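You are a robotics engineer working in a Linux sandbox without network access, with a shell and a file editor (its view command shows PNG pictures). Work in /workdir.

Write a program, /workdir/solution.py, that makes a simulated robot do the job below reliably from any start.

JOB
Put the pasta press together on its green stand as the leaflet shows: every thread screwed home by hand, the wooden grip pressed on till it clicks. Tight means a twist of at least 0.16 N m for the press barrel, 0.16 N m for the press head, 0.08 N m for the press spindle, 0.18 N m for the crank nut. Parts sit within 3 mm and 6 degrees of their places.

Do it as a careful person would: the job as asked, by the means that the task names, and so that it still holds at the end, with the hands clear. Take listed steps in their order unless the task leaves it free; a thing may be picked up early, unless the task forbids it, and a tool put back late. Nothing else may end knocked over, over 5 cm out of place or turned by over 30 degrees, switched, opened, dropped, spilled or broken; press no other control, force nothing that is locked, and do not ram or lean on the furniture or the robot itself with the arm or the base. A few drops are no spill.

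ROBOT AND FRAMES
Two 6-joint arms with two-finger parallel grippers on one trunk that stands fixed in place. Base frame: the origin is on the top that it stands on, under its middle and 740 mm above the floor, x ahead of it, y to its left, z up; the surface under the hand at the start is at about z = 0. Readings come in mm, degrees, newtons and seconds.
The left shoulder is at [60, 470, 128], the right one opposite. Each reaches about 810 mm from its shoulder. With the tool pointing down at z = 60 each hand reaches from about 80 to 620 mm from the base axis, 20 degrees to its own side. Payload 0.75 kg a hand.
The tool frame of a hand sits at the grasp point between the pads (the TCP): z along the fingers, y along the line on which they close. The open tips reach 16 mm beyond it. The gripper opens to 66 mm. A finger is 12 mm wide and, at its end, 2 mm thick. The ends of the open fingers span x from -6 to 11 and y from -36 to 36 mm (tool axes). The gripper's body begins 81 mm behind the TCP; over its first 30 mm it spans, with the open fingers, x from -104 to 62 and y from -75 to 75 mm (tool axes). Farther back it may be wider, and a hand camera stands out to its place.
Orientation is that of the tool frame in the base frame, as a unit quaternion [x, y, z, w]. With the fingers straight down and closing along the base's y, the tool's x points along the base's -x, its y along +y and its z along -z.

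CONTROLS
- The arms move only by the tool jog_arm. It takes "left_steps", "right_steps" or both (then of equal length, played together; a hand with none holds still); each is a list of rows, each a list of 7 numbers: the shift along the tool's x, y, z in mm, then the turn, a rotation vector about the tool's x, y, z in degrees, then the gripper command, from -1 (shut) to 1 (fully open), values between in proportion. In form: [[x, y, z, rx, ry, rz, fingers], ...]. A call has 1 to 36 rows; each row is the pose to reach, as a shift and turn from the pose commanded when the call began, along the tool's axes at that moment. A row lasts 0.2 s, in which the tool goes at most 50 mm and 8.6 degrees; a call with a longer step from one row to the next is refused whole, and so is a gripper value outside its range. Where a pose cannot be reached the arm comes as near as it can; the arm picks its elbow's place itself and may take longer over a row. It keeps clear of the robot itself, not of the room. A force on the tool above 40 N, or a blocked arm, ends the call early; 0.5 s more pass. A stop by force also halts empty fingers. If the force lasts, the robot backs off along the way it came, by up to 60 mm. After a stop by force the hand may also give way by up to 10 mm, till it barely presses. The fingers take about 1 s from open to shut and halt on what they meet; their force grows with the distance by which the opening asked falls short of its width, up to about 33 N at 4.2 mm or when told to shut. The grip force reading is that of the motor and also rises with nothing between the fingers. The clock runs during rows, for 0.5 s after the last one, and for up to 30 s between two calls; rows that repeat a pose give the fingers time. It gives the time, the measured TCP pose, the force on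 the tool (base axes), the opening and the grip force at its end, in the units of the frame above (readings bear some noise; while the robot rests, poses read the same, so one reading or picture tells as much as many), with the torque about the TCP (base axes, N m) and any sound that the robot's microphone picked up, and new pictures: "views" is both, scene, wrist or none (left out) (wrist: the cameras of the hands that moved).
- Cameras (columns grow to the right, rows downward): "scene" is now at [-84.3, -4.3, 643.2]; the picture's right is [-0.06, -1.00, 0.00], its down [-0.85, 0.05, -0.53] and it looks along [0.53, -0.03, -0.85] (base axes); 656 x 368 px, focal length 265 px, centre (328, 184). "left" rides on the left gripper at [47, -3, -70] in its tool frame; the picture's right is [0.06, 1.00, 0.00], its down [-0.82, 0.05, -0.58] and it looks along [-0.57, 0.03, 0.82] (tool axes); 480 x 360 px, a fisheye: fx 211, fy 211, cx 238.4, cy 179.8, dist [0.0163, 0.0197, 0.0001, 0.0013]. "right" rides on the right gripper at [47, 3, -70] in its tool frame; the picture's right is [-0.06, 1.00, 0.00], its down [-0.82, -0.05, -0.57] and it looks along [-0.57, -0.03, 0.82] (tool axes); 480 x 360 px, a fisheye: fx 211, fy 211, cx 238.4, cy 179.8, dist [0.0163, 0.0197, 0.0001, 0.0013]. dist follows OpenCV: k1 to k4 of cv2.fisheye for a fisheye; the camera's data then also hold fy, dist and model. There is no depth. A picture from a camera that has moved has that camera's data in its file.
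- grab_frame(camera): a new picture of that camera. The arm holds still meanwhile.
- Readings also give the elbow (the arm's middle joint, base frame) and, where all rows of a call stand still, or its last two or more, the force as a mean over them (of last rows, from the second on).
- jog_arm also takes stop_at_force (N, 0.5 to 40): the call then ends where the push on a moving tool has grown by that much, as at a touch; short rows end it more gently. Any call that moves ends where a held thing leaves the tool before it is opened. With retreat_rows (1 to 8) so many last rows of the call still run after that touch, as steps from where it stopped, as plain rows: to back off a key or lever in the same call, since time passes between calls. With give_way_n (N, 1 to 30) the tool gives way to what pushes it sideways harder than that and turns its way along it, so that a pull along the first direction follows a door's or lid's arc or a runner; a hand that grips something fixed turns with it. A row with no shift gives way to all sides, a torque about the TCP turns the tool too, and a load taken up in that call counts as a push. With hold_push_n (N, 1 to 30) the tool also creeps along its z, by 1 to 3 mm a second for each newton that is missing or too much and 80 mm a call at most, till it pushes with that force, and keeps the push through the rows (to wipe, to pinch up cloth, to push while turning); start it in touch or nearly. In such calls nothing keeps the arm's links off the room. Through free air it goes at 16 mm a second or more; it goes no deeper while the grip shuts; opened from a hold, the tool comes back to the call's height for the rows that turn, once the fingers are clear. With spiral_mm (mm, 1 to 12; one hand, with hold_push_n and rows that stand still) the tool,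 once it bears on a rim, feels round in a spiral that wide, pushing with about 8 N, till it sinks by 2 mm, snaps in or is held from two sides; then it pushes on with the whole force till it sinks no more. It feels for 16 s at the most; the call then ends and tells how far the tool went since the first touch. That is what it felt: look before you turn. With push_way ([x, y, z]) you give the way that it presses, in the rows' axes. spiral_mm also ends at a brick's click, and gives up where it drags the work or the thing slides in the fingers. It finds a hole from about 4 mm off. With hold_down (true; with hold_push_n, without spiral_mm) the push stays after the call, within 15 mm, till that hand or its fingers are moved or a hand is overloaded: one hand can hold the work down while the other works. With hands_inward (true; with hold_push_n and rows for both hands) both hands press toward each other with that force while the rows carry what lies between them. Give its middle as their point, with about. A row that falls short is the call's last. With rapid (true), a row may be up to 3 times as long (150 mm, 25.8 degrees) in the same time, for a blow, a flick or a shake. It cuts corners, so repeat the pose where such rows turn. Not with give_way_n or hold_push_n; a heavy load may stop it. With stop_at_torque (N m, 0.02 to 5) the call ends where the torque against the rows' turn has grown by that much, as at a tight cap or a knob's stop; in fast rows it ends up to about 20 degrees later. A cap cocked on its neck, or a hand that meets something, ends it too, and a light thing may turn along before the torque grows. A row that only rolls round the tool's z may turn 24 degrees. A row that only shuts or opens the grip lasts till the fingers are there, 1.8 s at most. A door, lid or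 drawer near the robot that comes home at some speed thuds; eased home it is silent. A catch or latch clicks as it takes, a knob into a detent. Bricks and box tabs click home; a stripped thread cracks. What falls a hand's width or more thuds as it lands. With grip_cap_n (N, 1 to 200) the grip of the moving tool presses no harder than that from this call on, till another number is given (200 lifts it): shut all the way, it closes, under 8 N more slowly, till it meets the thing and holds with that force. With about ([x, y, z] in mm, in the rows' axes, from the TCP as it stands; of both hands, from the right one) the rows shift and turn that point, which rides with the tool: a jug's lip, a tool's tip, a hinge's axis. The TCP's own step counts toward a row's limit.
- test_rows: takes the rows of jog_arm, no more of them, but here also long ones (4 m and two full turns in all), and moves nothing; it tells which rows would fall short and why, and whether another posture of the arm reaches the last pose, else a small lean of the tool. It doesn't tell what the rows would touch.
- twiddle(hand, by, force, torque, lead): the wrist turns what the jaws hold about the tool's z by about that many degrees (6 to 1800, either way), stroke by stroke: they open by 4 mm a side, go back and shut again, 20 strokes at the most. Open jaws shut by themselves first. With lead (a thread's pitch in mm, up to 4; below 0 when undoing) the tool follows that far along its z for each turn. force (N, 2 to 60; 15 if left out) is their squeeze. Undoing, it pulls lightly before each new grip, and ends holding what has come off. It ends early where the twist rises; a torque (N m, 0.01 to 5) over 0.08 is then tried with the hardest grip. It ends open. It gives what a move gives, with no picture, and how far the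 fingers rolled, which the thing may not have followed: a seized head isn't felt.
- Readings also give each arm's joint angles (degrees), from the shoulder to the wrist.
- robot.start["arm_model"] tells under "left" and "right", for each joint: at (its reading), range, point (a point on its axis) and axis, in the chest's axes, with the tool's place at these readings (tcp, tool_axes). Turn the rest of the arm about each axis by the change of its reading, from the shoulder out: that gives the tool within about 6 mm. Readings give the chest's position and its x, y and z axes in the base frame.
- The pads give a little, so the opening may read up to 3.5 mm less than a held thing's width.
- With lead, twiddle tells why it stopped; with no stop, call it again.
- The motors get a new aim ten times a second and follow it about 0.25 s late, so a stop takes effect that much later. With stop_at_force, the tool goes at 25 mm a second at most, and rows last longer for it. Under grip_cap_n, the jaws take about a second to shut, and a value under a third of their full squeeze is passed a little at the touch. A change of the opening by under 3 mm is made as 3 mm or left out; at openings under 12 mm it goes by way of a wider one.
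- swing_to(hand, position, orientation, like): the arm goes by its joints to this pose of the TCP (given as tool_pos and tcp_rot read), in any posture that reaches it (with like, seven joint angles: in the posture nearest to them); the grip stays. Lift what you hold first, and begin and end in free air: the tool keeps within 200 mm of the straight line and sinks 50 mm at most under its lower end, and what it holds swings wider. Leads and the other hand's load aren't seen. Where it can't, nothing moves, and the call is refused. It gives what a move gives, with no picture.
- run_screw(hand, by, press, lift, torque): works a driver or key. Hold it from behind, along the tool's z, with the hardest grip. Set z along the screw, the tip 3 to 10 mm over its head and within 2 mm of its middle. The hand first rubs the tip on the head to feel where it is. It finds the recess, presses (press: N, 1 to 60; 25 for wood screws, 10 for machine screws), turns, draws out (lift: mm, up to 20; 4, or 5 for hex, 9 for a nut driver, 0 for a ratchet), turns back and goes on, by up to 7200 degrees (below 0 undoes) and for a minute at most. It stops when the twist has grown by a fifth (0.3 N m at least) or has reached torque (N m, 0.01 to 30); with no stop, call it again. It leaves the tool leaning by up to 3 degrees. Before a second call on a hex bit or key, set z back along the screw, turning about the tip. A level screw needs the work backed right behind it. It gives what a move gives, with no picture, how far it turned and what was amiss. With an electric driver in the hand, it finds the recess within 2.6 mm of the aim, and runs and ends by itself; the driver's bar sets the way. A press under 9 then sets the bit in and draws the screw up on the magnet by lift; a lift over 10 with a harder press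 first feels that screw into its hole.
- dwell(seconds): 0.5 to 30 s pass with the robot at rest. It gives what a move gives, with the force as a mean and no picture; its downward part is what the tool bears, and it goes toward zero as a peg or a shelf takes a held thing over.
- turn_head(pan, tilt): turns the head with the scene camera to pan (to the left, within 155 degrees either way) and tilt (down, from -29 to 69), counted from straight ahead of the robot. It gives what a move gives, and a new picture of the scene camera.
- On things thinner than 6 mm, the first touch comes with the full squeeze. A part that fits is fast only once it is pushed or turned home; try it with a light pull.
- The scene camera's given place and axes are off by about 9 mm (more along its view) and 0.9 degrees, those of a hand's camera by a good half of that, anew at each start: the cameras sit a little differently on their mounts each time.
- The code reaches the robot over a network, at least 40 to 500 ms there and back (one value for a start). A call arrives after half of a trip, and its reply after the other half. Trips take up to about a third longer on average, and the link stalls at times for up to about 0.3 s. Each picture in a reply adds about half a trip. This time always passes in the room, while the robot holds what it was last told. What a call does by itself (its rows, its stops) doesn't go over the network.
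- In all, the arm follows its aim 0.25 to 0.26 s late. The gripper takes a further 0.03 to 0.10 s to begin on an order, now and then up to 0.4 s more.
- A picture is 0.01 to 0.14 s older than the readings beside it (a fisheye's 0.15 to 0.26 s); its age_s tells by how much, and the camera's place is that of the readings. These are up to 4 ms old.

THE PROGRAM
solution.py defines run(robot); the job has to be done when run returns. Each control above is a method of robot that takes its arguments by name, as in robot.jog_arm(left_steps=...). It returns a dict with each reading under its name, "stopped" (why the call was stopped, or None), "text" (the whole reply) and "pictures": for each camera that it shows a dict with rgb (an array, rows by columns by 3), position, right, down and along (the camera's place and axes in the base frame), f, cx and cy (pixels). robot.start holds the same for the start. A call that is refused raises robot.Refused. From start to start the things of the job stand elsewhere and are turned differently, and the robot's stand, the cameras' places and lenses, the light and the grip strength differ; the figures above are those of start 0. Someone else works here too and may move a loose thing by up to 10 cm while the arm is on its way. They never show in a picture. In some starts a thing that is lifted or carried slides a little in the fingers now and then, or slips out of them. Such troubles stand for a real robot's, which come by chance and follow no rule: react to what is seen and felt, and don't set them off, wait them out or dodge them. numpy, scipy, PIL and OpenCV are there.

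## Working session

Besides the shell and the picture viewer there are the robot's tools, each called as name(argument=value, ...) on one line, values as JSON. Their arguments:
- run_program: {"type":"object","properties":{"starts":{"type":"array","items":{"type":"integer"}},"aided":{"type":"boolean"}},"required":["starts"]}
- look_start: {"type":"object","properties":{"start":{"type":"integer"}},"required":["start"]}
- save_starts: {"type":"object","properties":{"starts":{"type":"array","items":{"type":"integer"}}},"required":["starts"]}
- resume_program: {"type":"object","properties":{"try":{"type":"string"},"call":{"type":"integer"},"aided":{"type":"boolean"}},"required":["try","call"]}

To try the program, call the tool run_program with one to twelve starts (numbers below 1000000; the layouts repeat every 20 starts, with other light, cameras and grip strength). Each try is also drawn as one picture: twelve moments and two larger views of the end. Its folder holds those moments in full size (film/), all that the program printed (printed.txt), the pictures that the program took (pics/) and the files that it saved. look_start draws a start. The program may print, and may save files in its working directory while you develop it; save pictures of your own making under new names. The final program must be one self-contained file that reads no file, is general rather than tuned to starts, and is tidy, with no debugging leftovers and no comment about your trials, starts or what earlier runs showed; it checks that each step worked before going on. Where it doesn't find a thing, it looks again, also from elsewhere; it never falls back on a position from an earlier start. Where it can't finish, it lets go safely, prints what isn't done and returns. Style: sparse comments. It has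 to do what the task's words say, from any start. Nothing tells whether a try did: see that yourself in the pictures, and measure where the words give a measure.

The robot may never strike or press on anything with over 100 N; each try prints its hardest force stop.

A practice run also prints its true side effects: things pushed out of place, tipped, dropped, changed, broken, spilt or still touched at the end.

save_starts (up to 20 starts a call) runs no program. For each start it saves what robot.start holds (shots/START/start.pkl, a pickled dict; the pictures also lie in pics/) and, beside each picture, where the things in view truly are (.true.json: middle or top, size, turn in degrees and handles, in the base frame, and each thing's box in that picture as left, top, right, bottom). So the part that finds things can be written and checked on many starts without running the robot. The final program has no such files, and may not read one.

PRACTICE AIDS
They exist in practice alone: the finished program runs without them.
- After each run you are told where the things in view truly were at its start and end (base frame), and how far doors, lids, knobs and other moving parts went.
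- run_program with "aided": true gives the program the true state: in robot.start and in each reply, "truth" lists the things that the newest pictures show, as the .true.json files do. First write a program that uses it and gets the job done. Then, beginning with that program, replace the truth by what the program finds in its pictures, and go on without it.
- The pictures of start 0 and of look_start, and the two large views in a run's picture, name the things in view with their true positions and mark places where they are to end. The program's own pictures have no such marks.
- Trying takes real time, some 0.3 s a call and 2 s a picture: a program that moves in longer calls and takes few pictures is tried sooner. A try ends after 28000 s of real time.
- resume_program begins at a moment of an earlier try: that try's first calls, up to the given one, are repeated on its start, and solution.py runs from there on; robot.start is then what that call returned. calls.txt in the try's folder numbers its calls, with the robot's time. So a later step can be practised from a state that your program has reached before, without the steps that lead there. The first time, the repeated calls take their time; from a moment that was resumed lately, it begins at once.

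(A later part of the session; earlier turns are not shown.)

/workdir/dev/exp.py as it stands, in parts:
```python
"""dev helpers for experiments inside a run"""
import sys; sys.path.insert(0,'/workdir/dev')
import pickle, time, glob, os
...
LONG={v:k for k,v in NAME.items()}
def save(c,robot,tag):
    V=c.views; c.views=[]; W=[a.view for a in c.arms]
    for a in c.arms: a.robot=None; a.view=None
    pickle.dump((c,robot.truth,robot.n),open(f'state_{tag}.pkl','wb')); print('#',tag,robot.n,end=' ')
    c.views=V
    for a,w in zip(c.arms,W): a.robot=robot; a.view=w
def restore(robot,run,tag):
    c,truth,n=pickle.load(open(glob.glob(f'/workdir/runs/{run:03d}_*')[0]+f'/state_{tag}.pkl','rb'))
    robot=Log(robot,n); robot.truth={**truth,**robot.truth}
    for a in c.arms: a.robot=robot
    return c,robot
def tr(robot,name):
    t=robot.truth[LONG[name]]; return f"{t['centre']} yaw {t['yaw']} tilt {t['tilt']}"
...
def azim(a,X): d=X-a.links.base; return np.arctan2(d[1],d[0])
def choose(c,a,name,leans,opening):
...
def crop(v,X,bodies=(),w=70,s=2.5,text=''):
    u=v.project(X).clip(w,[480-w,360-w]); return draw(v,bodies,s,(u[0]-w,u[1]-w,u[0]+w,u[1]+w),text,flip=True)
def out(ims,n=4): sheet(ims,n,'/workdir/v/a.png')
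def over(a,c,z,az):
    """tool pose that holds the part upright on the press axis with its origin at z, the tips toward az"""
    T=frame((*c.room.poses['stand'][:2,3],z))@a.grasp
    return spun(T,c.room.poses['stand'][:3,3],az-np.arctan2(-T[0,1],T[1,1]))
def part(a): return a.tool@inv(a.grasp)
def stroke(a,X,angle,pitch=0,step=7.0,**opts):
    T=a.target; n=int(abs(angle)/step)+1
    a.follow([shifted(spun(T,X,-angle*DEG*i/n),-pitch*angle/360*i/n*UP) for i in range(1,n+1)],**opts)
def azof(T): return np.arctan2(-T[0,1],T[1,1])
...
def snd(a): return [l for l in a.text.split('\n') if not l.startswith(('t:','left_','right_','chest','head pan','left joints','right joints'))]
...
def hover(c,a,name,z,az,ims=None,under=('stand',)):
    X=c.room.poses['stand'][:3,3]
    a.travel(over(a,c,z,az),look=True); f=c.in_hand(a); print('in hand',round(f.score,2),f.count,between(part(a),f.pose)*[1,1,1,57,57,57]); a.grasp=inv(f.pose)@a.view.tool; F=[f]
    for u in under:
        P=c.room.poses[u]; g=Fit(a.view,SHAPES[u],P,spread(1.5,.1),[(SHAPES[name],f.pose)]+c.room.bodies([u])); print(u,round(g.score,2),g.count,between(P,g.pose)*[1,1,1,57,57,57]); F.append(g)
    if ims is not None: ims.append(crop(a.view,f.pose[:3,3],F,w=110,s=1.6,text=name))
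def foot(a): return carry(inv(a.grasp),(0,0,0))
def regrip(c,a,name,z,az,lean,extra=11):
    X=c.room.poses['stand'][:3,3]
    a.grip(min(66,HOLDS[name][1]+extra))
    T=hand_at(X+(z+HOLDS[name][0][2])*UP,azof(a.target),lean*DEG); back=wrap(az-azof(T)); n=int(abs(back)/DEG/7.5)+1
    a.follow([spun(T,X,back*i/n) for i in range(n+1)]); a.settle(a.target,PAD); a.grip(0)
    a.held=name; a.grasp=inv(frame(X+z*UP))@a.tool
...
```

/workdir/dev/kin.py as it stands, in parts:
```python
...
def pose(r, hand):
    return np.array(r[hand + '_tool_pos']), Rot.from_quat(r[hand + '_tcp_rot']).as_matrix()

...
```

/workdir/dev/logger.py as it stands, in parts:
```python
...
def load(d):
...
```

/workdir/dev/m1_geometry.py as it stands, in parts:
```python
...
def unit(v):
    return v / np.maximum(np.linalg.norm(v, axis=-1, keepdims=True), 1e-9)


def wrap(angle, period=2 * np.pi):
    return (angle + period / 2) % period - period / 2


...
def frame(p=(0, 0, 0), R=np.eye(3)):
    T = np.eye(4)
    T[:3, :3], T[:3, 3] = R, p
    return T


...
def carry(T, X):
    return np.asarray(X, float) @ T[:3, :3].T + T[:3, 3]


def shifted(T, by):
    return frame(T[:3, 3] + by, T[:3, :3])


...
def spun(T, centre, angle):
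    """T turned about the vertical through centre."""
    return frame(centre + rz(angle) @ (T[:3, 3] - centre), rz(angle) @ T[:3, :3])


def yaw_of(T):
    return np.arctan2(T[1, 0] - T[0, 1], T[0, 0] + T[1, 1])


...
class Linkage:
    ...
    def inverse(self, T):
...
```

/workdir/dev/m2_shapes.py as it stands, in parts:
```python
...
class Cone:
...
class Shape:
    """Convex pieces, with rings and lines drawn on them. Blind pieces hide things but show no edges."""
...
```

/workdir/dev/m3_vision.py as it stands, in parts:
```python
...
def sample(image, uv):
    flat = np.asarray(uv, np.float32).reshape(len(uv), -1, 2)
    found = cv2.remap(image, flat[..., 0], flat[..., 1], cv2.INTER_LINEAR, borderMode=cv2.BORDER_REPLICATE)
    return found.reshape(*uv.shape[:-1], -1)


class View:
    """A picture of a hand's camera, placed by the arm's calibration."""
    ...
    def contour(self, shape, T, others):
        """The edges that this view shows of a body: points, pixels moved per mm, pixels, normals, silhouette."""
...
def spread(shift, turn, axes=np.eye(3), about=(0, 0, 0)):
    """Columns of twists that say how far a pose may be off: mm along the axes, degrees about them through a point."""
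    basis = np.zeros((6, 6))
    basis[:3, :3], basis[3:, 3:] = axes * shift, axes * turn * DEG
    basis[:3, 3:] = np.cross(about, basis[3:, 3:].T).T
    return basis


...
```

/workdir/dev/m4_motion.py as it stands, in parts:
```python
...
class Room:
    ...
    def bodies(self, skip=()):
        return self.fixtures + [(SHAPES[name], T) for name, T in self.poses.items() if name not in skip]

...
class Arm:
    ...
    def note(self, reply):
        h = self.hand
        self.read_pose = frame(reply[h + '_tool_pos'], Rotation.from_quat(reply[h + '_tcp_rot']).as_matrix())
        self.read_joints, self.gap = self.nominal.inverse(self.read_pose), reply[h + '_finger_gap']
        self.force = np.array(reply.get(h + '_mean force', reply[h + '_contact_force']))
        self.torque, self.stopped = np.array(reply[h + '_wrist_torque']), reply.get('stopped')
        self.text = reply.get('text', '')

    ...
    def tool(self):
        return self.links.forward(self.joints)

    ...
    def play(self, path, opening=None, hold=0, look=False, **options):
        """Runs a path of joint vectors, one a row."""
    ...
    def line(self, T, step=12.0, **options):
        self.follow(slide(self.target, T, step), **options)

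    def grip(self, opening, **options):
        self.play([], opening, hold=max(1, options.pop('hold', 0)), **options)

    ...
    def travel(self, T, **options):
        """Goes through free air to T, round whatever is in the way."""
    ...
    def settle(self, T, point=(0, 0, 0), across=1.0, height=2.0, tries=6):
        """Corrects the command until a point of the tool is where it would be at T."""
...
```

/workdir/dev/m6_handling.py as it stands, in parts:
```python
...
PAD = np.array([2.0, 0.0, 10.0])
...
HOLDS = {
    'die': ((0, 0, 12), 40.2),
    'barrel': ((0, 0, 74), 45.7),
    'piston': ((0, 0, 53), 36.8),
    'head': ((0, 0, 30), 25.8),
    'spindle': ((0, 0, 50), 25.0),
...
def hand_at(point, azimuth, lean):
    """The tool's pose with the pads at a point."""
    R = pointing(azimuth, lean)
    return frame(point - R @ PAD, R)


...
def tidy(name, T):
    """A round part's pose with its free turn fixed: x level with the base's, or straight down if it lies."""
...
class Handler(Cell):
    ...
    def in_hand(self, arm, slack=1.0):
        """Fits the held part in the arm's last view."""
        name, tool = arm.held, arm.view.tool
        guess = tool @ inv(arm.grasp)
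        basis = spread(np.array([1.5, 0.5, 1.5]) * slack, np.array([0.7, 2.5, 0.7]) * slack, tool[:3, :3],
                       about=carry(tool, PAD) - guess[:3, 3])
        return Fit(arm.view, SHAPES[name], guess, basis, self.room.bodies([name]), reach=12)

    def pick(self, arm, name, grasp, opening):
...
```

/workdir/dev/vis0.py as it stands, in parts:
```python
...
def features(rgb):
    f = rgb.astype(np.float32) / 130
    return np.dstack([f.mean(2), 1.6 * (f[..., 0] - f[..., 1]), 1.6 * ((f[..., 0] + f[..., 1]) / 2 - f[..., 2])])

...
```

View /workdir/v/a.png

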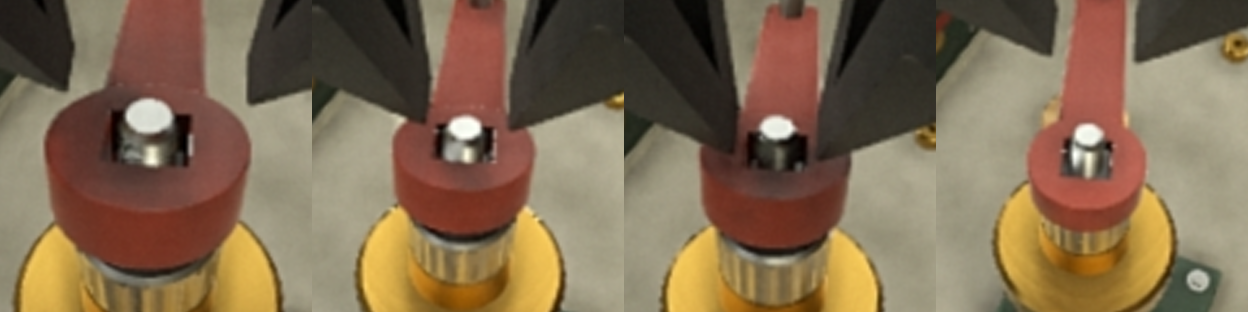

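View /workdir/runs/030_start9/film.png

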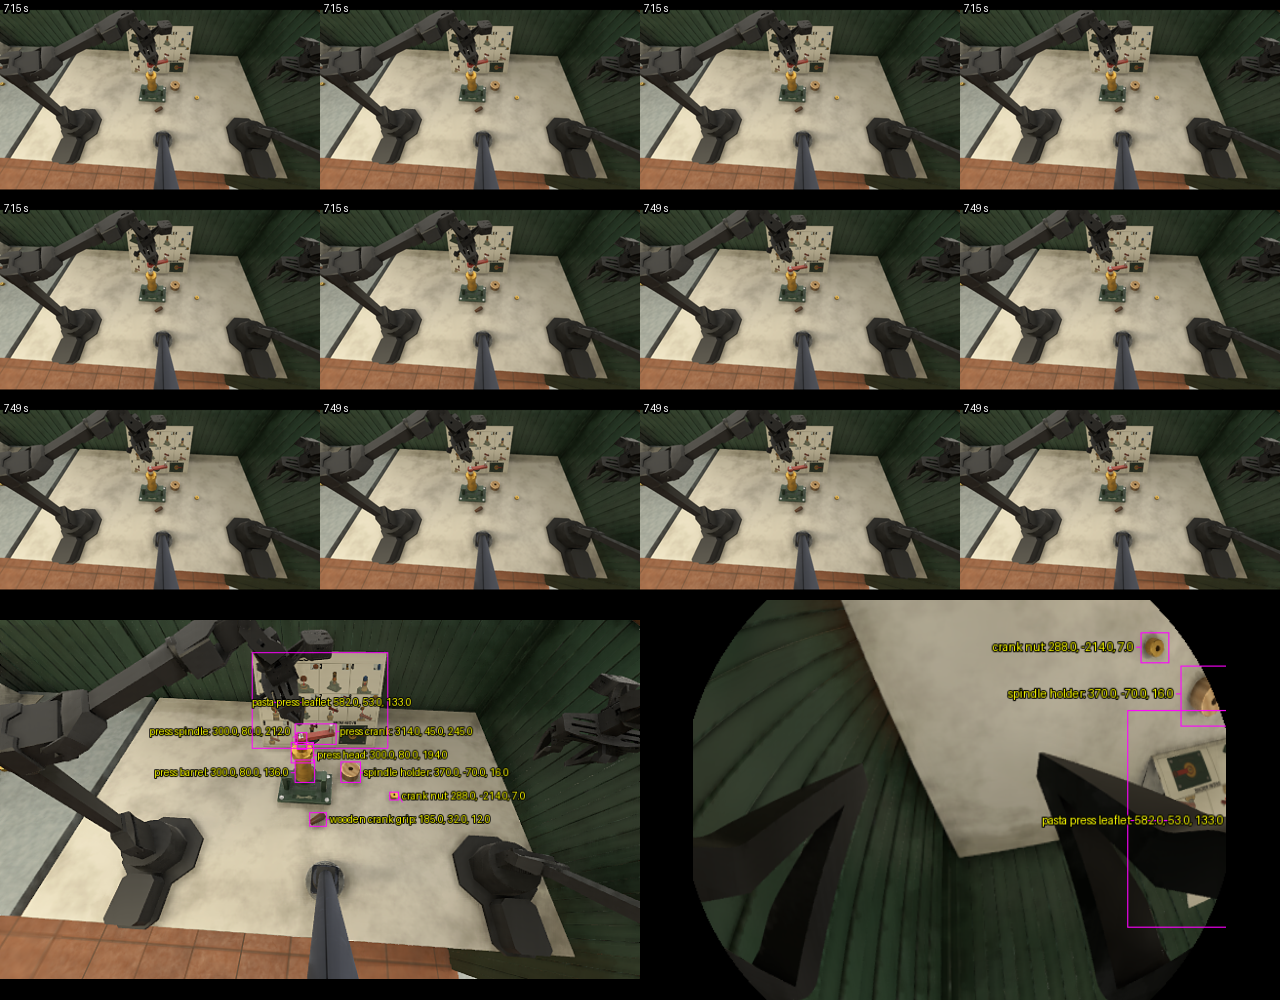

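```bash
cd /workdir
cat >> dev/exp.py <<'EOF'
def put(c,a,X,yaw=0):
    name=a.held; P=tidy(name,part(a)); T=frame((*X,LOOSE[name][1][0][1]),rz(yaw)@P[:3,:3])@a.grasp
    T=frame((*X,LOOSE[name][1][0][1]),rz(yaw)@part(a)[:3,:3])@a.grasp
    a.travel(shifted(T,30*UP)); a.line(shifted(T,-1*UP),3,hold=1); c.room.poses[name]=tidy(name,part(a)); a.grip(min(66,HOLDS[name][1]+20)); a.held=None; a.line(shifted(T,50*UP))
EOF
cat > solution.py <<'EOF'
import sys; sys.path.insert(0, '/workdir/dev')
from exp import *

def run(robot):
    c, robot = restore(robot, 30, 'crank_done')
    a, b = c.arms; S = c.room.poses['stand']; X = S[:3, 3]; ims = []; P = c.room.poses
    yaw = -69 * DEG
    H = lambda u, z: hand_at(X + z * UP + rz(yaw) @ [u, 0, 0], yaw, 20 * DEG)
    rep = lambda t: print(t, rz(-yaw) @ (carry(a.tool, PAD) - X), 'F', rz(-yaw) @ a.force, a.gap, tr(robot, 'crank'), snd(a))
    pic = lambda: ims.append(crop(a.view, X + 245 * UP, w=60, s=2.6))
    a.line(H(-1, 260), 6); a.settle(H(-1, 260), PAD)
    for z in (250, 244, 236, 228):
        a.line(H(-1, z), 2, look=True); rep(z)
    pic()
    a.line(H(-1, 290), 6, look=True); rep('up'); pic()
    P['crank'] = frame(X + 229 * UP, rz(yaw)); print({k: v[:3, 3] for k, v in P.items()})
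    c.busy = a
    c.pick(b, 'nut', choose(c, b, 'nut', (10, 20, 30), 45), 45)
    put(c, b, (200, -40), 20 * DEG); print(tr(robot, 'nut'))
    f = c.pick(a, 'nut', choose(c, a, 'nut', (25, 30, 35), 45), 45); print(f.score, a.gap, carry(a.grasp, PAD))
    hover(c, a, 'nut', 268, azim(a, X), ims, under=('crank',)); print(tr(robot, 'nut'), part(a)[:3, 3])
    save(c, robot, 'nut'); out(ims, 4)
EOF
```

```text
(no output)
```

resume_program(try="030_start9", call=437, aided=true)

```text
start 9: the program ran to its end; ended at 821 s after 32 calls; force stops 0; side effects: press nut is still touched; picture: runs/031_start9/film.png
truly, at the start (base frame, mm): spaghetti die middle [413.0, 121.0, 8.0], turned -66.0 degrees; blue piston middle [327.0, 252.0, 31.0], turned 19.0 degrees; press crank middle [224.0, -106.0, 17.0], turned -31.0 degrees; press barrel middle [398.0, 354.0, 27.0], turned -122.0 degrees; press head middle [180.0, 298.0, 17.0], turned -81.0 degrees; press spindle middle [146.0, 122.0, 13.0], turned -136.0 degrees; crank nut middle [288.0, -214.0, 7.0], turned 107.0 degrees; wooden crank grip middle [185.0, 32.0, 12.0], turned 124.0 degrees; spindle holder middle [370.0, -70.0, 16.0], turned -90.0 degrees; pasta press leaflet middle [582.0, 53.0, 133.0], turned -87.0 degrees
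truly, at the end (base frame, mm): press crank middle [314.0, 45.0, 244.0], turned -69.0 degrees; press barrel middle [300.0, 80.0, 136.0], turned -28.0 degrees; press head middle [300.0, 80.0, 194.0], turned -23.0 degrees; press spindle middle [300.0, 80.0, 212.0], turned -69.0 degrees; crank nut middle [299.0, 80.0, 281.0], turned 145.0 degrees; wooden crank grip middle [185.0, 32.0, 12.0], turned 124.0 degrees; spindle holder middle [370.0, -70.0, 16.0], turned -90.0 degrees; pasta press leaflet middle [582.0, 53.0, 133.0], turned -87.0 degrees
250 [  0.6   0.1 251.6] F [5.2 1.2 2.3] 15.4 [314.0, 45.0, 245.0] yaw -69.0 tilt 5 []
244 [  0.6   0.4 251.1] F [4.  0.5 5.8] 15.4 [314.0, 45.0, 245.0] yaw -69.0 tilt 5 []
236 [  0.2   0.3 248.7] F [2.  0.5 8.8] 15.4 [313.0, 46.0, 246.0] yaw -69.0 tilt 0 []
228 [  0.1   0.2 248.7] F [-0.3  0.  14.1] 15.4 [313.0, 46.0, 246.0] yaw -69.0 tilt 0 []
up [ -1.3   0.8 291.9] F [-4.4 -1.2 -3.1] 15.4 [314.0, 45.0, 244.0] yaw -69.0 tilt 4 []
{'leaflet': array([494.3,  44.5,  -0. ]), 'stand': array([300.5,  78.5,   0. ]), 'holder': array([369.7, -71.4,  -0.3]), 'grip': array([171. ,  51.6,   8.2]), 'nut': array([ 287.3, -216.9,   -0.1]), 'die': array([300.5,  78.5,  89. ]), 'barrel': array([300.5,  78.5,  83. ]), 'head': array([300.5,  78.5, 176.3]), 'spindle': array([300.5,  78.5, 170. ]), 'crank': array([300.5,  78.5, 229. ])}
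nut right lean 10 az 45
[204.0, -39.0, 7.0] yaw 133.0 tilt 0
nut left lean 25 az -75
0.9968481069711184 23.1 [-0.4  1.4  9.7]
in hand 0.99 85 [-0.1 -0.1  0.1 -0.7 -0.4 -0. ]
crank 0.9 73 [ 0.5  0.9  0.7  0.   0.  -0. ]
[299.0, 80.0, 281.0] yaw 145.0 tilt 1 [299.5  80.1 274.8]
# nut 469
```

```bash
cd /workdir
cat > solution.py <<'EOF'
import sys; sys.path.insert(0, '/workdir/dev')
from exp import *

def run(robot):
    c, robot = restore(robot, 31, 'nut')
    a, b = c.arms; S = c.room.poses['stand']; X = S[:3, 3]; ims = []; P = c.room.poses
    az = azim(a, X)
    rep = lambda t: print(t, part(a)[:3, 3] - X, 'F', a.force, a.gap, tr(robot, 'nut'), snd(a))
    pic = lambda: ims.append(crop(a.view, X + 255 * UP, w=60, s=2.6))
    G = lambda z: shifted(over(a, c, z, az), (2.5, 0, 0))
    a.line(G(258), 3); a.settle(G(257), foot(a), 0.6); a.play([], look=True); rep('over'); pic()
    t0 = robot.last['t']
    a.play([], hold=2, look=True, hold_push_n=5, spiral_mm=4, push_way=(a.tool[:3, :3].T @ -UP).round(3).tolist()); rep('spiral'); pic(); print(robot.last['t'] - t0, a.text[:900])
    save(c, robot, 'nut_on'); out(ims, 4)
EOF
```

```text
(no output)
```

resume_program(try="031_start9", call=469, aided=true)

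```text
start 9: the program ran to its end; ended at 838 s after 6 calls; force stops 0; side effects: press nut is still touched; picture: runs/032_start9/film.png
truly, at the start (base frame, mm): spaghetti die middle [413.0, 121.0, 8.0], turned -66.0 degrees; blue piston middle [327.0, 252.0, 31.0], turned 19.0 degrees; press crank middle [224.0, -106.0, 17.0], turned -31.0 degrees; press barrel middle [398.0, 354.0, 27.0], turned -122.0 degrees; press head middle [180.0, 298.0, 17.0], turned -81.0 degrees; press spindle middle [146.0, 122.0, 13.0], turned -136.0 degrees; crank nut middle [288.0, -214.0, 7.0], turned 107.0 degrees; wooden crank grip middle [185.0, 32.0, 12.0], turned 124.0 degrees; spindle holder middle [370.0, -70.0, 16.0], turned -90.0 degrees; pasta press leaflet middle [582.0, 53.0, 133.0], turned -87.0 degrees
truly, at the end (base frame, mm): press crank middle [314.0, 45.0, 244.0], turned -69.0 degrees; press barrel middle [300.0, 80.0, 136.0], turned -28.0 degrees; press head middle [300.0, 80.0, 194.0], turned -23.0 degrees; press spindle middle [300.0, 80.0, 212.0], turned -69.0 degrees; crank nut middle [300.0, 79.0, 256.0], turned 145.0 degrees; wooden crank grip middle [185.0, 32.0, 12.0], turned 124.0 degrees; spindle holder middle [370.0, -70.0, 16.0], turned -90.0 degrees; pasta press leaflet middle [582.0, 53.0, 133.0], turned -87.0 degrees
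over [  2.3   0.5 255.8] F [-2.6  3.7 -3.4] 23.1 [303.0, 78.0, 262.0] yaw 144.0 tilt 2 []
spiral [ -0.1   1.  249.9] F [-1.2  0.7  6.7] 23.1 [300.0, 79.0, 256.0] yaw 145.0 tilt 5 ['the left tool went since the first touch: [-4.6, 2.1, -5.3]', 'stopped in row 2 (left hand): it sank and bears again, or is held from two sides; the commanded pose is now the measured one']
11.800000000000068 t: 837.6
left_tool_pos: [298.6, 82.2, 270.8]
left_tcp_rot: [0.485, 0.849, -0.086, 0.19]
left_contact_force: [-0.7, 1.8, 1.2]
left_mean force: [-1.18, 0.67, 6.71]
left_wrist_torque: [-0.04, -0.02, -0.02]
left_finger_gap: 23.1
left_grip_force: 28.4
left_joint angles: [59.3, 3.1, 0.0, 81.4, -2.2, 71.6, 0.0]
left_elbow: [99.0, 405.0, 423.8]
right_tool_pos: [266.5, -502.0, 254.0]
right_tcp_rot: [0.074, 0.993, 0.003, 0.093]
right_contact_force: [0.5, 0.1, 0.5]
right_mean force: [0.62, 0.0, 0.22]
right_wrist_torque: [0.0, -0.02, -0.05]
right_finger_gap: 45.1
right_grip_force: 0.1
right_joint angles: [-10.2, -35.3, 0.0, 117.0, 1.5, 87.7, -1.7]
right_elbow: [-63.0, -448.1, 406.9]
left joints allow a turn about the tool's z of: [170.0, -170.0]
the left tool went since the first touch: [-4.6, 2.1, -5.3]
chest position: [0.1, -0.2, 127.9]
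chest axes: [[1.0, 0.0, 0.0], [0.0, 1.0, 0.0], [0.0, 0.0, 1.0
# nut_on 475
```

```bash
cd /workdir && cat > solution.py <<'EOF'
import sys; sys.path.insert(0, '/workdir/dev')
from exp import *

def run(robot):
    c, robot = restore(robot, 32, 'nut_on')
    a, b = c.arms; S = c.room.poses['stand']; X = S[:3, 3]; ims = []; P = c.room.poses
    az = azim(a, X)
    pic = lambda: ims.append(crop(a.view, X + 255 * UP, w=60, s=2.6))
    a.line(shifted(a.tool, 0 * UP)); a.grip(38, look=True); pic(); print('released', tr(robot, 'nut'))
    z = 249; total = 0
    for k in range(30):
        regrip(c, a, 'nut', z, az + 60 * DEG, 20); a0 = azof(a.tool)
        stroke(a, X, 120, 1.0, look=True, stop_at_torque=0.2); total += np.degrees(wrap(a0 - azof(a.tool)))
        t = robot.truth[LONG['nut']]; z = t['centre'][2] - 7
        print(round(total), part(a)[2, 3].round(1), 'Tz', a.torque[2], a.gap, t['centre'], t['yaw'], t['tilt'], robot.truth[LONG['crank']]['tilt'], snd(a))
        save(c, robot, f'nut{k}')
        if a.stopped: break
    pic()
    for s in (15, 15, 15):
        stroke(a, X, s, 0, look=True); t = robot.truth[LONG['nut']]; print(s, a.torque[2], t['centre'], t['yaw'], robot.truth[LONG['crank']]['yaw'], snd(a))
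    a.grip(40); a.line(shifted(a.tool, 30 * UP), look=True); pic(); a.held = None
    save(c, robot, 'nut_done'); out(ims, 4)
EOF
```

```text
(no output)
```

resume_program(try="032_start9", call=475, aided=true)

```text
start 9: the program ran to its end; ended at 1048 s after 80 calls; force stops 0; side effects: none; picture: runs/033_start9/film.png
truly, at the start (base frame, mm): spaghetti die middle [413.0, 121.0, 8.0], turned -66.0 degrees; blue piston middle [327.0, 252.0, 31.0], turned 19.0 degrees; press crank middle [224.0, -106.0, 17.0], turned -31.0 degrees; press barrel middle [398.0, 354.0, 27.0], turned -122.0 degrees; press head middle [180.0, 298.0, 17.0], turned -81.0 degrees; press spindle middle [146.0, 122.0, 13.0], turned -136.0 degrees; crank nut middle [288.0, -214.0, 7.0], turned 107.0 degrees; wooden crank grip middle [185.0, 32.0, 12.0], turned 124.0 degrees; spindle holder middle [370.0, -70.0, 16.0], turned -90.0 degrees; pasta press leaflet middle [582.0, 53.0, 133.0], turned -87.0 degrees
truly, at the end (base frame, mm): press crank middle [313.0, 46.0, 246.0], turned -70.0 degrees; press barrel middle [300.0, 80.0, 136.0], turned -28.0 degrees; press head middle [300.0, 80.0, 194.0], turned -23.0 degrees; press spindle middle [300.0, 80.0, 212.0], turned -69.0 degrees; crank nut middle [300.0, 80.0, 248.0], turned 138.0 degrees; wooden crank grip middle [185.0, 32.0, 12.0], turned 124.0 degrees; spindle holder middle [370.0, -70.0, 16.0], turned -90.0 degrees; pasta press leaflet middle [582.0, 53.0, 133.0], turned -87.0 degrees
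released [300.0, 80.0, 255.0] yaw 145.0 tilt 0
120 248.3 Tz 0.08 24.5 [300.0, 80.0, 255.0] 26.0 0 4 []
# nut0 482 241 247.6 Tz 0.06 23.4 [300.0, 80.0, 254.0] -96.0 0 4 []
# nut1 486 361 246.5 Tz 0.08 24.8 [300.0, 80.0, 254.0] 142.0 0 4 []
# nut2 490 481 246.5 Tz 0.04 24.8 [300.0, 80.0, 254.0] 23.0 0 4 []
# nut3 494 602 246.6 Tz 0.07 23.4 [300.0, 80.0, 253.0] -96.0 0 4 []
# nut4 498 722 245.5 Tz 0.08 24.8 [300.0, 80.0, 253.0] 143.0 0 4 []
# nut5 502 843 245.0 Tz 0.0 24.8 [300.0, 80.0, 252.0] 23.0 0 4 []
# nut6 506 964 244.7 Tz 0.08 23.4 [300.0, 80.0, 252.0] -97.0 0 4 []
# nut7 510 1084 244.4 Tz 0.05 24.5 [300.0, 80.0, 251.0] 141.0 0 4 []
# nut8 514 1204 243.7 Tz 0.1 24.8 [300.0, 80.0, 251.0] 21.0 0 4 []
# nut9 518 1325 243.2 Tz 0.04 23.4 [300.0, 80.0, 251.0] -96.0 0 4 []
# nut10 522 1445 243.7 Tz 0.04 24.8 [300.0, 80.0, 250.0] 142.0 0 4 []
# nut11 526 1565 242.3 Tz 0.07 24.8 [300.0, 80.0, 250.0] 22.0 0 4 []
# nut12 530 1686 242.4 Tz 0.07 23.4 [300.0, 80.0, 249.0] -96.0 0 4 []
# nut13 534 1806 241.5 Tz 0.07 24.8 [300.0, 80.0, 249.0] 143.0 0 3 []
# nut14 538 1926 241.5 Tz 0.07 24.8 [300.0, 80.0, 248.0] 24.0 0 2 []
# nut15 542 2047 240.5 Tz 0.1 23.4 [300.0, 80.0, 248.0] -97.0 0 1 []
# nut16 546 2166 240.7 Tz 0.07 24.8 [300.0, 80.0, 248.0] 143.0 0 0 ['stopped in row 20 (left hand): the torque grew by the amount asked; the commanded pose is now the measured one']
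# nut17 550 15 0.23 [300.0, 80.0, 248.0] 141.0 -70.0 []
15 0.05 [300.0, 80.0, 248.0] 141.0 -70.0 []
15 0.33 [300.0, 80.0, 248.0] 138.0 -70.0 []
# nut_done 555
```

```bash
cd /workdir
cat > solution.py <<'EOF'
import sys; sys.path.insert(0, '/workdir/dev')
from exp import *

def run(robot):
    c, robot = restore(robot, 33, 'nut_done')
    a, b = c.arms; S = c.room.poses['stand']; X = S[:3, 3]; ims = []; P = c.room.poses
    P['nut'] = frame(X + 241 * UP); P['crank'] = frame(X + 229 * UP, rz(-70 * DEG))
    g = choose(c, a, 'grip', (50, 55, 60, 65, 70), 45)
    print(tr(robot, 'grip'), P['grip'][:3, 2])
    if g is None:
        g = choose(c, b, 'grip', (55, 60, 70, 80, 90), 45); a = b
    f = c.pick(a, 'grip', g, 45); print(f.score, a.gap, carry(a.grasp, PAD)); ims.append(crop(a.view, f.pose[:3, 3], [f], w=110, s=1.6))
    Y = carry(P['crank'], (CRANK_THROW, 0, 0)) * [1, 1, 0]
    T = frame(Y + 276 * UP) @ a.grasp; T = spun(T, Y, azim(a, Y) - azof(T)); print(a.links.inverse(T) / DEG)
    a.travel(T, look=True); f = c.in_hand(a); a.grasp = inv(f.pose) @ a.view.tool
    k = Fit(a.view, SHAPES['crank'], P['crank'], spread(1.5, (0.1, 0.1, 1)), [(SHAPES['grip'], f.pose)] + c.room.bodies(['crank']))
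    ims.append(crop(a.view, f.pose[:3, 3], [f, k], w=110, s=1.6)); ims.append(crop(a.view, f.pose[:3, 3], w=60, s=2.9))
    print(f.score, k.score, carry(k.pose, (CRANK_THROW, 0, 0)), Y, part(a)[:3, 3], part(a)[:3, 2], tr(robot, 'grip'))
    save(c, robot, 'grip'); out(ims, 4)
EOF
```

```text
(no output)
```

resume_program(try="033_start9", call=555, aided=true)

```text
start 9: the program ran to its end; ended at 1083 s after 11 calls; force stops 0; side effects: press grip is still touched; picture: runs/034_start9/film.png
truly, at the start (base frame, mm): spaghetti die middle [413.0, 121.0, 8.0], turned -66.0 degrees; blue piston middle [327.0, 252.0, 31.0], turned 19.0 degrees; press crank middle [224.0, -106.0, 17.0], turned -31.0 degrees; press barrel middle [398.0, 354.0, 27.0], turned -122.0 degrees; press head middle [180.0, 298.0, 17.0], turned -81.0 degrees; press spindle middle [146.0, 122.0, 13.0], turned -136.0 degrees; crank nut middle [288.0, -214.0, 7.0], turned 107.0 degrees; wooden crank grip middle [185.0, 32.0, 12.0], turned 124.0 degrees; spindle holder middle [370.0, -70.0, 16.0], turned -90.0 degrees; pasta press leaflet middle [582.0, 53.0, 133.0], turned -87.0 degrees
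truly, at the end (base frame, mm): press crank middle [313.0, 46.0, 246.0], turned -70.0 degrees; press barrel middle [300.0, 80.0, 136.0], turned -28.0 degrees; press head middle [300.0, 80.0, 194.0], turned -23.0 degrees; press spindle middle [300.0, 80.0, 212.0], turned -69.0 degrees; crank nut middle [300.0, 80.0, 248.0], turned 138.0 degrees; wooden crank grip middle [326.0, 3.0, 316.0], turned -109.0 degrees; spindle holder middle [370.0, -70.0, 16.0], turned -90.0 degrees; pasta press leaflet middle [582.0, 53.0, 133.0], turned -87.0 degrees
[185.0, 32.0, 12.0] yaw 124.0 tilt 84 [ 0.6 -0.8  0.1]
grip right lean 80 az 0
0.9270191161338736 23.1 [ 2.2 -0.  36.4]
[  60.8   -0.8  107.8 -178.9   10.1  178. ]
0.9203356241202331 0.0 [326.5   7.3 229. ] [326.5   7.3   0. ] [324.9  -0.4 287.6] [-0.  0.  1.] [326.0, 3.0, 316.0] yaw -109.0 tilt 3
# grip 566
```

View /workdir/v/a.png

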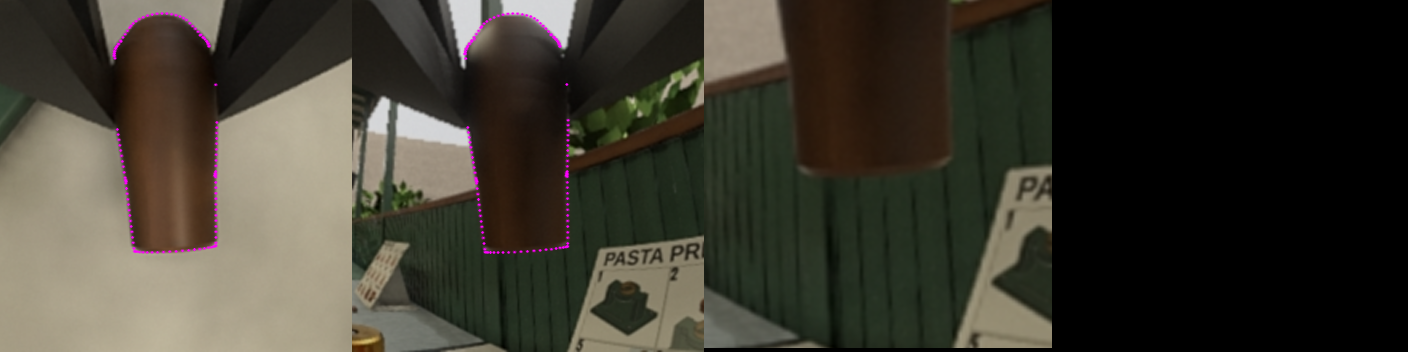

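```bash
cd /workdir && python3 - <<'EOF'
import sys; sys.path.insert(0,'dev')
from logger import load
L=load(34)
print(L[-1][2]['text'][:1500])
EOF
```

```text
t: 1083.1
left_tool_pos: [263.7, 503.8, 250.4]
left_tcp_rot: [-0.086, 0.992, 0.01, 0.096]
left_contact_force: [1.5, -0.3, 1.3]
left_mean force: [0.64, 0.22, 0.75]
left_wrist_torque: [0.02, -0.01, 0.02]
left_finger_gap: 40.6
left_grip_force: 0.1
left_joint angles: [-9.1, -36.2, 0.0, 118.4, -0.3, 86.8, 0.7]
left_elbow: [-68.0, 450.0, 405.1]
right_tool_pos: [324.7, -5.7, 330.8]
right_tcp_rot: [-0.386, 0.632, 0.318, 0.592]
right_contact_force: [-0.4, -0.1, 0.5]
right_mean force: [0.01, 0.03, 1.06]
right_wrist_torque: [0.14, -0.01, -0.01]
right_finger_gap: 23.1
right_grip_force: 27.5
right_joint angles: [60.7, -2.5, 0.0, 108.0, -174.2, 9.9, 171.2]
right_elbow: [82.8, -428.9, 429.9]
right joints allow a turn about the tool's z of: [0.0, -340.0]
chest position: [0.1, -0.2, 127.9]
chest axes: [[1.0, 0.0, 0.0], [0.0, 1.0, 0.0], [0.0, 0.0, 1.0]]
head pan, tilt: [2.9, 61.1]
```

```bash
cd /workdir && cat > dev/t7.py <<'EOF'
from exp import *
from logger import load
from devtools import tool_of
def views(run,state,tag):
    c,truth,n=pickle.load(open(glob.glob(f'/workdir/runs/{state[0]:03d}_*')[0]+f'/state_{state[1]}.pkl','rb')); V=[]
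    for name,kw,r,t in load(run):
        if 't' in r:
            for a in c.arms: a.note(r)
        for h,p in (r.get('pictures') or {}).items():
            if h in SIDE and tag in t: V.append(View(c.arms[h=='right'],p))
    return c,V
if __name__=='__main__':
    c,V=views(28,(28,'crank'),'square'); print(len(V)); X=c.room.poses['stand'][:3,3]
    c,W=views(26,(28,'crank'),'square'); V=V[:3]+W[:5]
    for v in V: d=X+235*UP-v.eye; print(np.linalg.norm(d).round(), np.degrees(np.arctan2(d[1],d[0])).round(), np.degrees(np.arcsin(-unit(d)[2])).round())
    out([crop(v,X+235*UP,w=40,s=4) for v in V],4)
EOF
cd dev && python3 t7.py; grep -n "square" ../runs/028_start9/solution.py
```

```text
1
118.0 -12.0 39.0
119.0 -32.0 39.0
120.0 -80.0 38.0
9:    robot.tag = 'square'; c.park(b)
```

View /workdir/v/a.png

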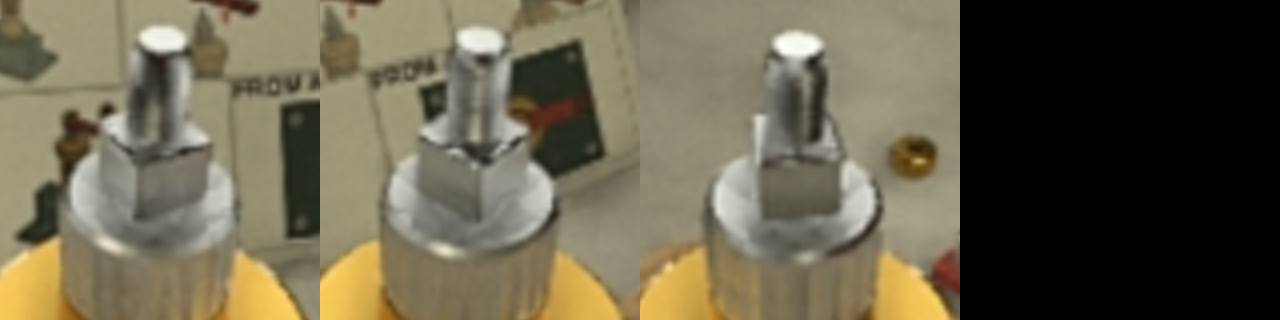

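```bash
cd /workdir/dev && cat > t8.py <<'EOF'
from t7 import *
c,V=views(28,(28,'crank'),'square'); c,W=views(26,(28,'crank'),'square'); c,U=views(25,(28,'crank'),'square'); V=V+W+U
X=c.room.poses['stand'][:3,3]
def square(half,z):
    return [(half*x,half*y,z) for x,y in ((1,1),(-1,1),(-1,-1),(1,-1))]
def loop(p): return list(zip(p,p[1:]+p[:1]))
for half,top in ((5.3,70.6),(5.6,70.6),(5.9,70.6)):
  S=Shape([],lines=loop(square(half,59))+loop(square(half,top))+list(zip(square(half,59),square(half,top))),blind=[box(-half,half,-half,half,59,top),Cone(3.9,top,3.9,84.3)])
  F=[]
  for v in V:
    f0=Fit(v,SHAPES['spindle'],frame(X+170*UP),spread(1,0.1),c.room.bodies(['spindle','crank']))
    R=[Fit(v,S,f0.pose@frame(R=rz(y*DEG)),spread(0.4,(0.05,0.05,4)),reach=3) for y in range(0,90,6)]
    R.sort(key=lambda f:-f.score); F.append((f0,R[0]))
    print(half,round(f0.score,2),f0.pose[:3,3]-X,[(round(f.score,2),round(wrap(yaw_of(f.pose)+69*DEG,np.pi/2)/DEG,1)) for f in R[:6]].__repr__().replace('np.float64',''),R[0].pose[:3,3]-X)
  if half==5.6: out([crop(v,X+235*UP,f,w=40,s=4) for v,f in zip(V,F)],4)
EOF
python3 t8.py
```

```text
5.3 0.8 [ -0.6   0.6 169.7] [((0.78), (0.3)), ((0.78), (-1.7)), ((0.77), (-3.5)), ((0.74), (7.0)), ((0.71), (10.3)), ((0.69), (-6.1))] [ -0.5   0.9 169.7]
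5.3 0.84 [ -0.3   0.9 169.6] [((0.86), (2.0)), ((0.83), (-0.0)), ((0.83), (4.0)), ((0.79), (-2.6)), ((0.78), (5.9)), ((0.7), (-9.5))] [ -0.3   0.7 169.8]
5.3 0.85 [  0.    1.3 169.4] [((0.9), (-5.8)), ((0.89), (-2.1)), ((0.89), (-3.9)), ((0.85), (0.2)), ((0.82), (-9.1)), ((0.76), (-14.5))] [ -0.1   1.1 169.6]
5.3 0.91 [ -0.4   0.6 169.7] [((0.85), (0.5)), ((0.85), (-2.1)), ((0.81), (-5.3)), ((0.77), (-9.0)), ((0.77), (12.1)), ((0.76), (7.3))] [ -0.3   0.7 169.8]
5.3 0.86 [ -0.    0.4 169.1] [((0.89), (5.3)), ((0.88), (6.9)), ((0.87), (3.0)), ((0.86), (8.9)), ((0.77), (-1.0)), ((0.66), (-10.0))] [  0.2   0.6 169.1]
5.3 0.9 [  0.3   0.7 169.1] [((0.85), (6.4)), ((0.84), (-5.4)), ((0.83), (2.3)), ((0.82), (-2.0)), ((0.81), (9.1)), ((0.75), (-9.9))] [  0.5   0.7 169.1]
5.3 0.76 [ -0.1   1.  169.3] [((0.81), (4.3)), ((0.81), (6.6)), ((0.78), (0.2)), ((0.77), (8.2)), ((0.74), (-4.0)), ((0.61), (-10.6))] [  0.2   1.  169.4]
5.6 0.8 [ -0.6   0.6 169.7] [((0.8), (-2.0)), ((0.8), (-0.1)), ((0.79), (-3.5)), ((0.71), (-5.7)), ((0.69), (4.9)), ((0.67), (10.4))] [ -0.4   0.8 169.7]
5.6 0.84 [ -0.3   0.9 169.6] [((0.82), (0.5)), ((0.81), (2.6)), ((0.79), (4.1)), ((0.76), (-2.4)), ((0.76), (5.9)), ((0.66), (13.5))] [ -0.2   0.6 169.8]
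5.6 0.85 [  0.    1.3 169.4] [((0.87), (-6.4)), ((0.86), (-4.5)), ((0.83), (-2.5)), ((0.77), (-8.8)), ((0.76), (0.2)), ((0.67), (5.5))] [ -0.2   1.  169.6]
5.6 0.91 [ -0.4   0.6 169.7] [((0.85), (0.7)), ((0.84), (-2.4)), ((0.8), (-5.6)), ((0.76), (-9.3)), ((0.75), (6.7)), ((0.71), (13.0))] [ -0.1   0.7 169.9]
5.6 0.86 [ -0.    0.4 169.1] [((0.9), (5.3)), ((0.9), (7.2)), ((0.87), (2.1)), ((0.84), (9.2)), ((0.79), (-2.6)), ((0.66), (-7.4))] [  0.3   0.5 169.1]
5.6 0.9 [  0.3   0.7 169.1] [((0.81), (6.7)), ((0.79), (3.4)), ((0.78), (-5.8)), ((0.77), (9.2)), ((0.75), (-2.5)), ((0.7), (-9.9))] [  0.5   0.6 169.1]
5.6 0.76 [ -0.1   1.  169.3] [((0.77), (-1.2)), ((0.77), (2.0)), ((0.76), (-3.2)), ((0.75), (6.9)), ((0.75), (8.9)), ((0.65), (-8.0))] [ -0.1   0.7 169.4]
5.9 0.8 [ -0.6   0.6 169.7] [((0.71), (-1.6)), ((0.71), (1.3)), ((0.68), (-3.9)), ((0.63), (5.6)), ((0.62), (-13.5)), ((0.62), (10.9))] [ -0.3   0.8 169.7]
5.9 0.84 [ -0.3   0.9 169.6] [((0.7), (1.5)), ((0.7), (3.5)), ((0.69), (-0.2)), ((0.67), (-3.5)), ((0.65), (13.1)), ((0.62), (16.6))] [ -0.2   0.5 169.8]
5.9 0.85 [  0.    1.3 169.4] [((0.73), (-7.2)), ((0.72), (-5.9)), ((0.66), (-3.0)), ((0.65), (-9.7)), ((0.6), (0.3)), ((0.59), (-14.3))] [ -0.4   1.  169.5]
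5.9 0.91 [ -0.4   0.6 169.7] [((0.73), (1.0)), ((0.72), (-2.5)), ((0.68), (-6.5)), ((0.64), (5.5)), ((0.63), (-10.1)), ((0.62), (13.1))] [  0.1   0.7 170. ]
5.9 0.86 [ -0.    0.4 169.1] [((0.81), (7.5)), ((0.81), (4.6)), ((0.78), (-0.5)), ((0.77), (8.9)), ((0.76), (-3.2)), ((0.56), (14.9))] [  0.5   0.5 169.2]
5.9 0.9 [  0.3   0.7 169.1] [((0.77), (7.1)), ((0.74), (9.0)), ((0.73), (3.7)), ((0.72), (-2.3)), ((0.69), (-6.4)), ((0.64), (-10.2))] [  0.4   0.5 169.1]
5.9 0.76 [ -0.1   1.  169.3] [((0.69), (-1.2)), ((0.69), (-3.3)), ((0.68), (7.8)), ((0.67), (0.9)), ((0.65), (8.3)), ((0.63), (-7.8))] [ -0.1   0.7 169.4]
```

View /workdir/v/a.png

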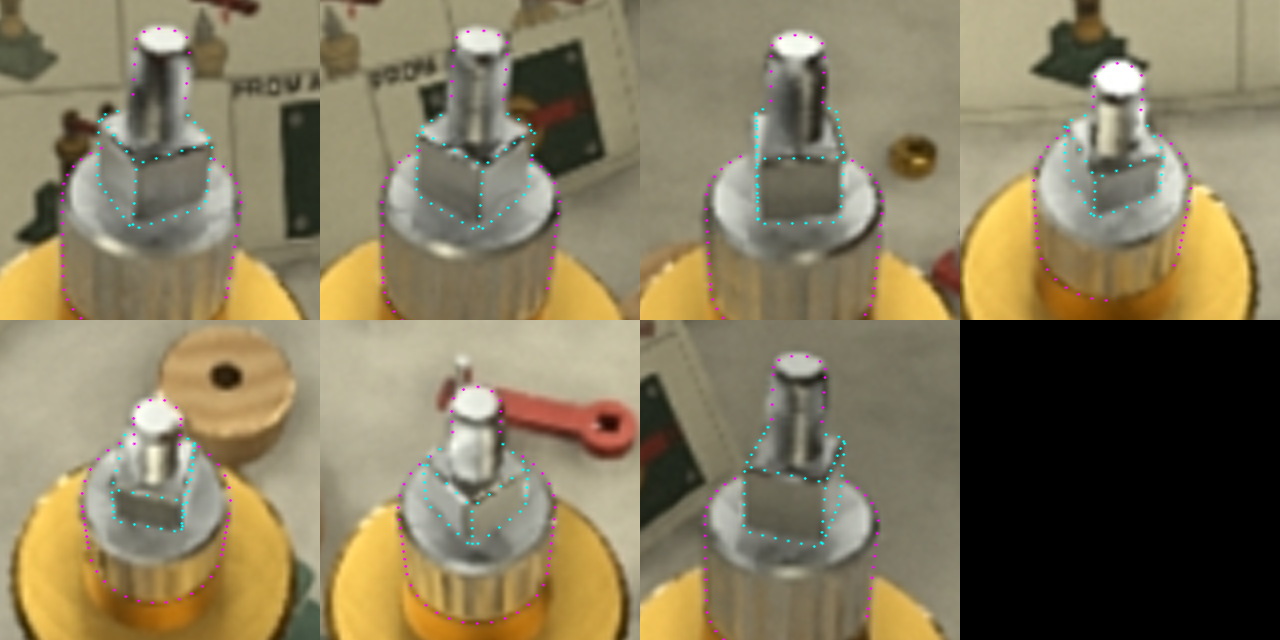

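```bash
cd /workdir/dev && cat > t8.py <<'EOF'
from t7 import *
c,V=views(28,(28,'crank'),'square'); c,W=views(26,(28,'crank'),'square'); c,U=views(25,(28,'crank'),'square'); V=V+W+U
X=c.room.poses['stand'][:3,3]
def square(half,z):
    return [(half*x,half*y,z) for x,y in ((1,1),(-1,1),(-1,-1),(1,-1))]
def loop(p): return list(zip(p,p[1:]+p[:1]))
def strength(v,S,T):
    _,_,uv,n,_=v.contour(S,T,[(v.fingers,v.tool)])
    sh=np.dstack(np.meshgrid(*[np.arange(-1.5,1.6,.5)]*2)).reshape(-1,1,2)
    g=v.features[...,0]
    d=np.abs(sample(g,uv+sh+0.7*n)-sample(g,uv+sh-0.7*n))[...,0]
    return np.sqrt(d).mean(1).max()
yaws=np.arange(-45,45,1.5)
for half,top in ((5.0,70.6),(5.25,70.6),(5.5,70.6),(5.25,70),(5.25,71.2)):
  S=Shape([],lines=loop(square(half,59))+loop(square(half,top))+list(zip(square(half,59),square(half,top))),blind=[box(-half,half,-half,half,59,top),Cone(3.9,top,3.9,84.3)])
  S.outline0=S.outline; S.outline=lambda e,s:S.outline0(e,0.7)
  M=[]
  for v in V:
    f0=Fit(v,SHAPES['spindle'],frame(X+170*UP),spread(1,0.1),c.room.bodies(['spindle','crank']))
    M.append([strength(v,S,f0.pose@frame(R=rz((y-69)*DEG))) for y in yaws])
  M=np.array(M); print(half,top,yaws[M.argmax(1)],'all',yaws[M.sum(0).argmax()],(100*M.max(1)).mean().round(1),(100*M.mean(0))[::3].round())
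EOF
python3 t8.py
```

```text
5.0 70.6 [-10.5   6.   -1.5  -3.    6.    6.    4.5] all 1.5 41.8 [29. 29. 29. 30. 31. 33. 35. 37. 38. 39. 40. 40. 39. 37. 34. 33. 31. 30. 29. 29.]
5.25 70.6 [ 0.   3.  -1.5 -1.5  7.5 -1.5  7.5] all -1.5 43.4 [29. 29. 29. 29. 30. 32. 34. 36. 38. 40. 41. 41. 39. 36. 34. 32. 31. 30. 29. 29.]
5.5 70.6 [-1.5  4.5 -3.  -3.   7.5 -4.5  7.5] all 0.0 43.4 [28. 28. 28. 29. 30. 31. 33. 35. 37. 40. 41. 41. 40. 36. 34. 32. 31. 30. 29. 28.]
5.25 70 [-1.5  3.  -1.5 -3.   7.5 -3.   4.5] all 0.0 44.3 [29. 29. 29. 29. 30. 32. 34. 36. 38. 41. 42. 42. 40. 37. 34. 33. 31. 30. 29. 29.]
5.25 71.2 [-1.5  3.  -3.  -1.5  7.5 -3.   4.5] all -1.5 42.9 [29. 29. 29. 30. 30. 32. 34. 36. 38. 40. 41. 41. 39. 36. 34. 32. 31. 30. 30. 29.]
```

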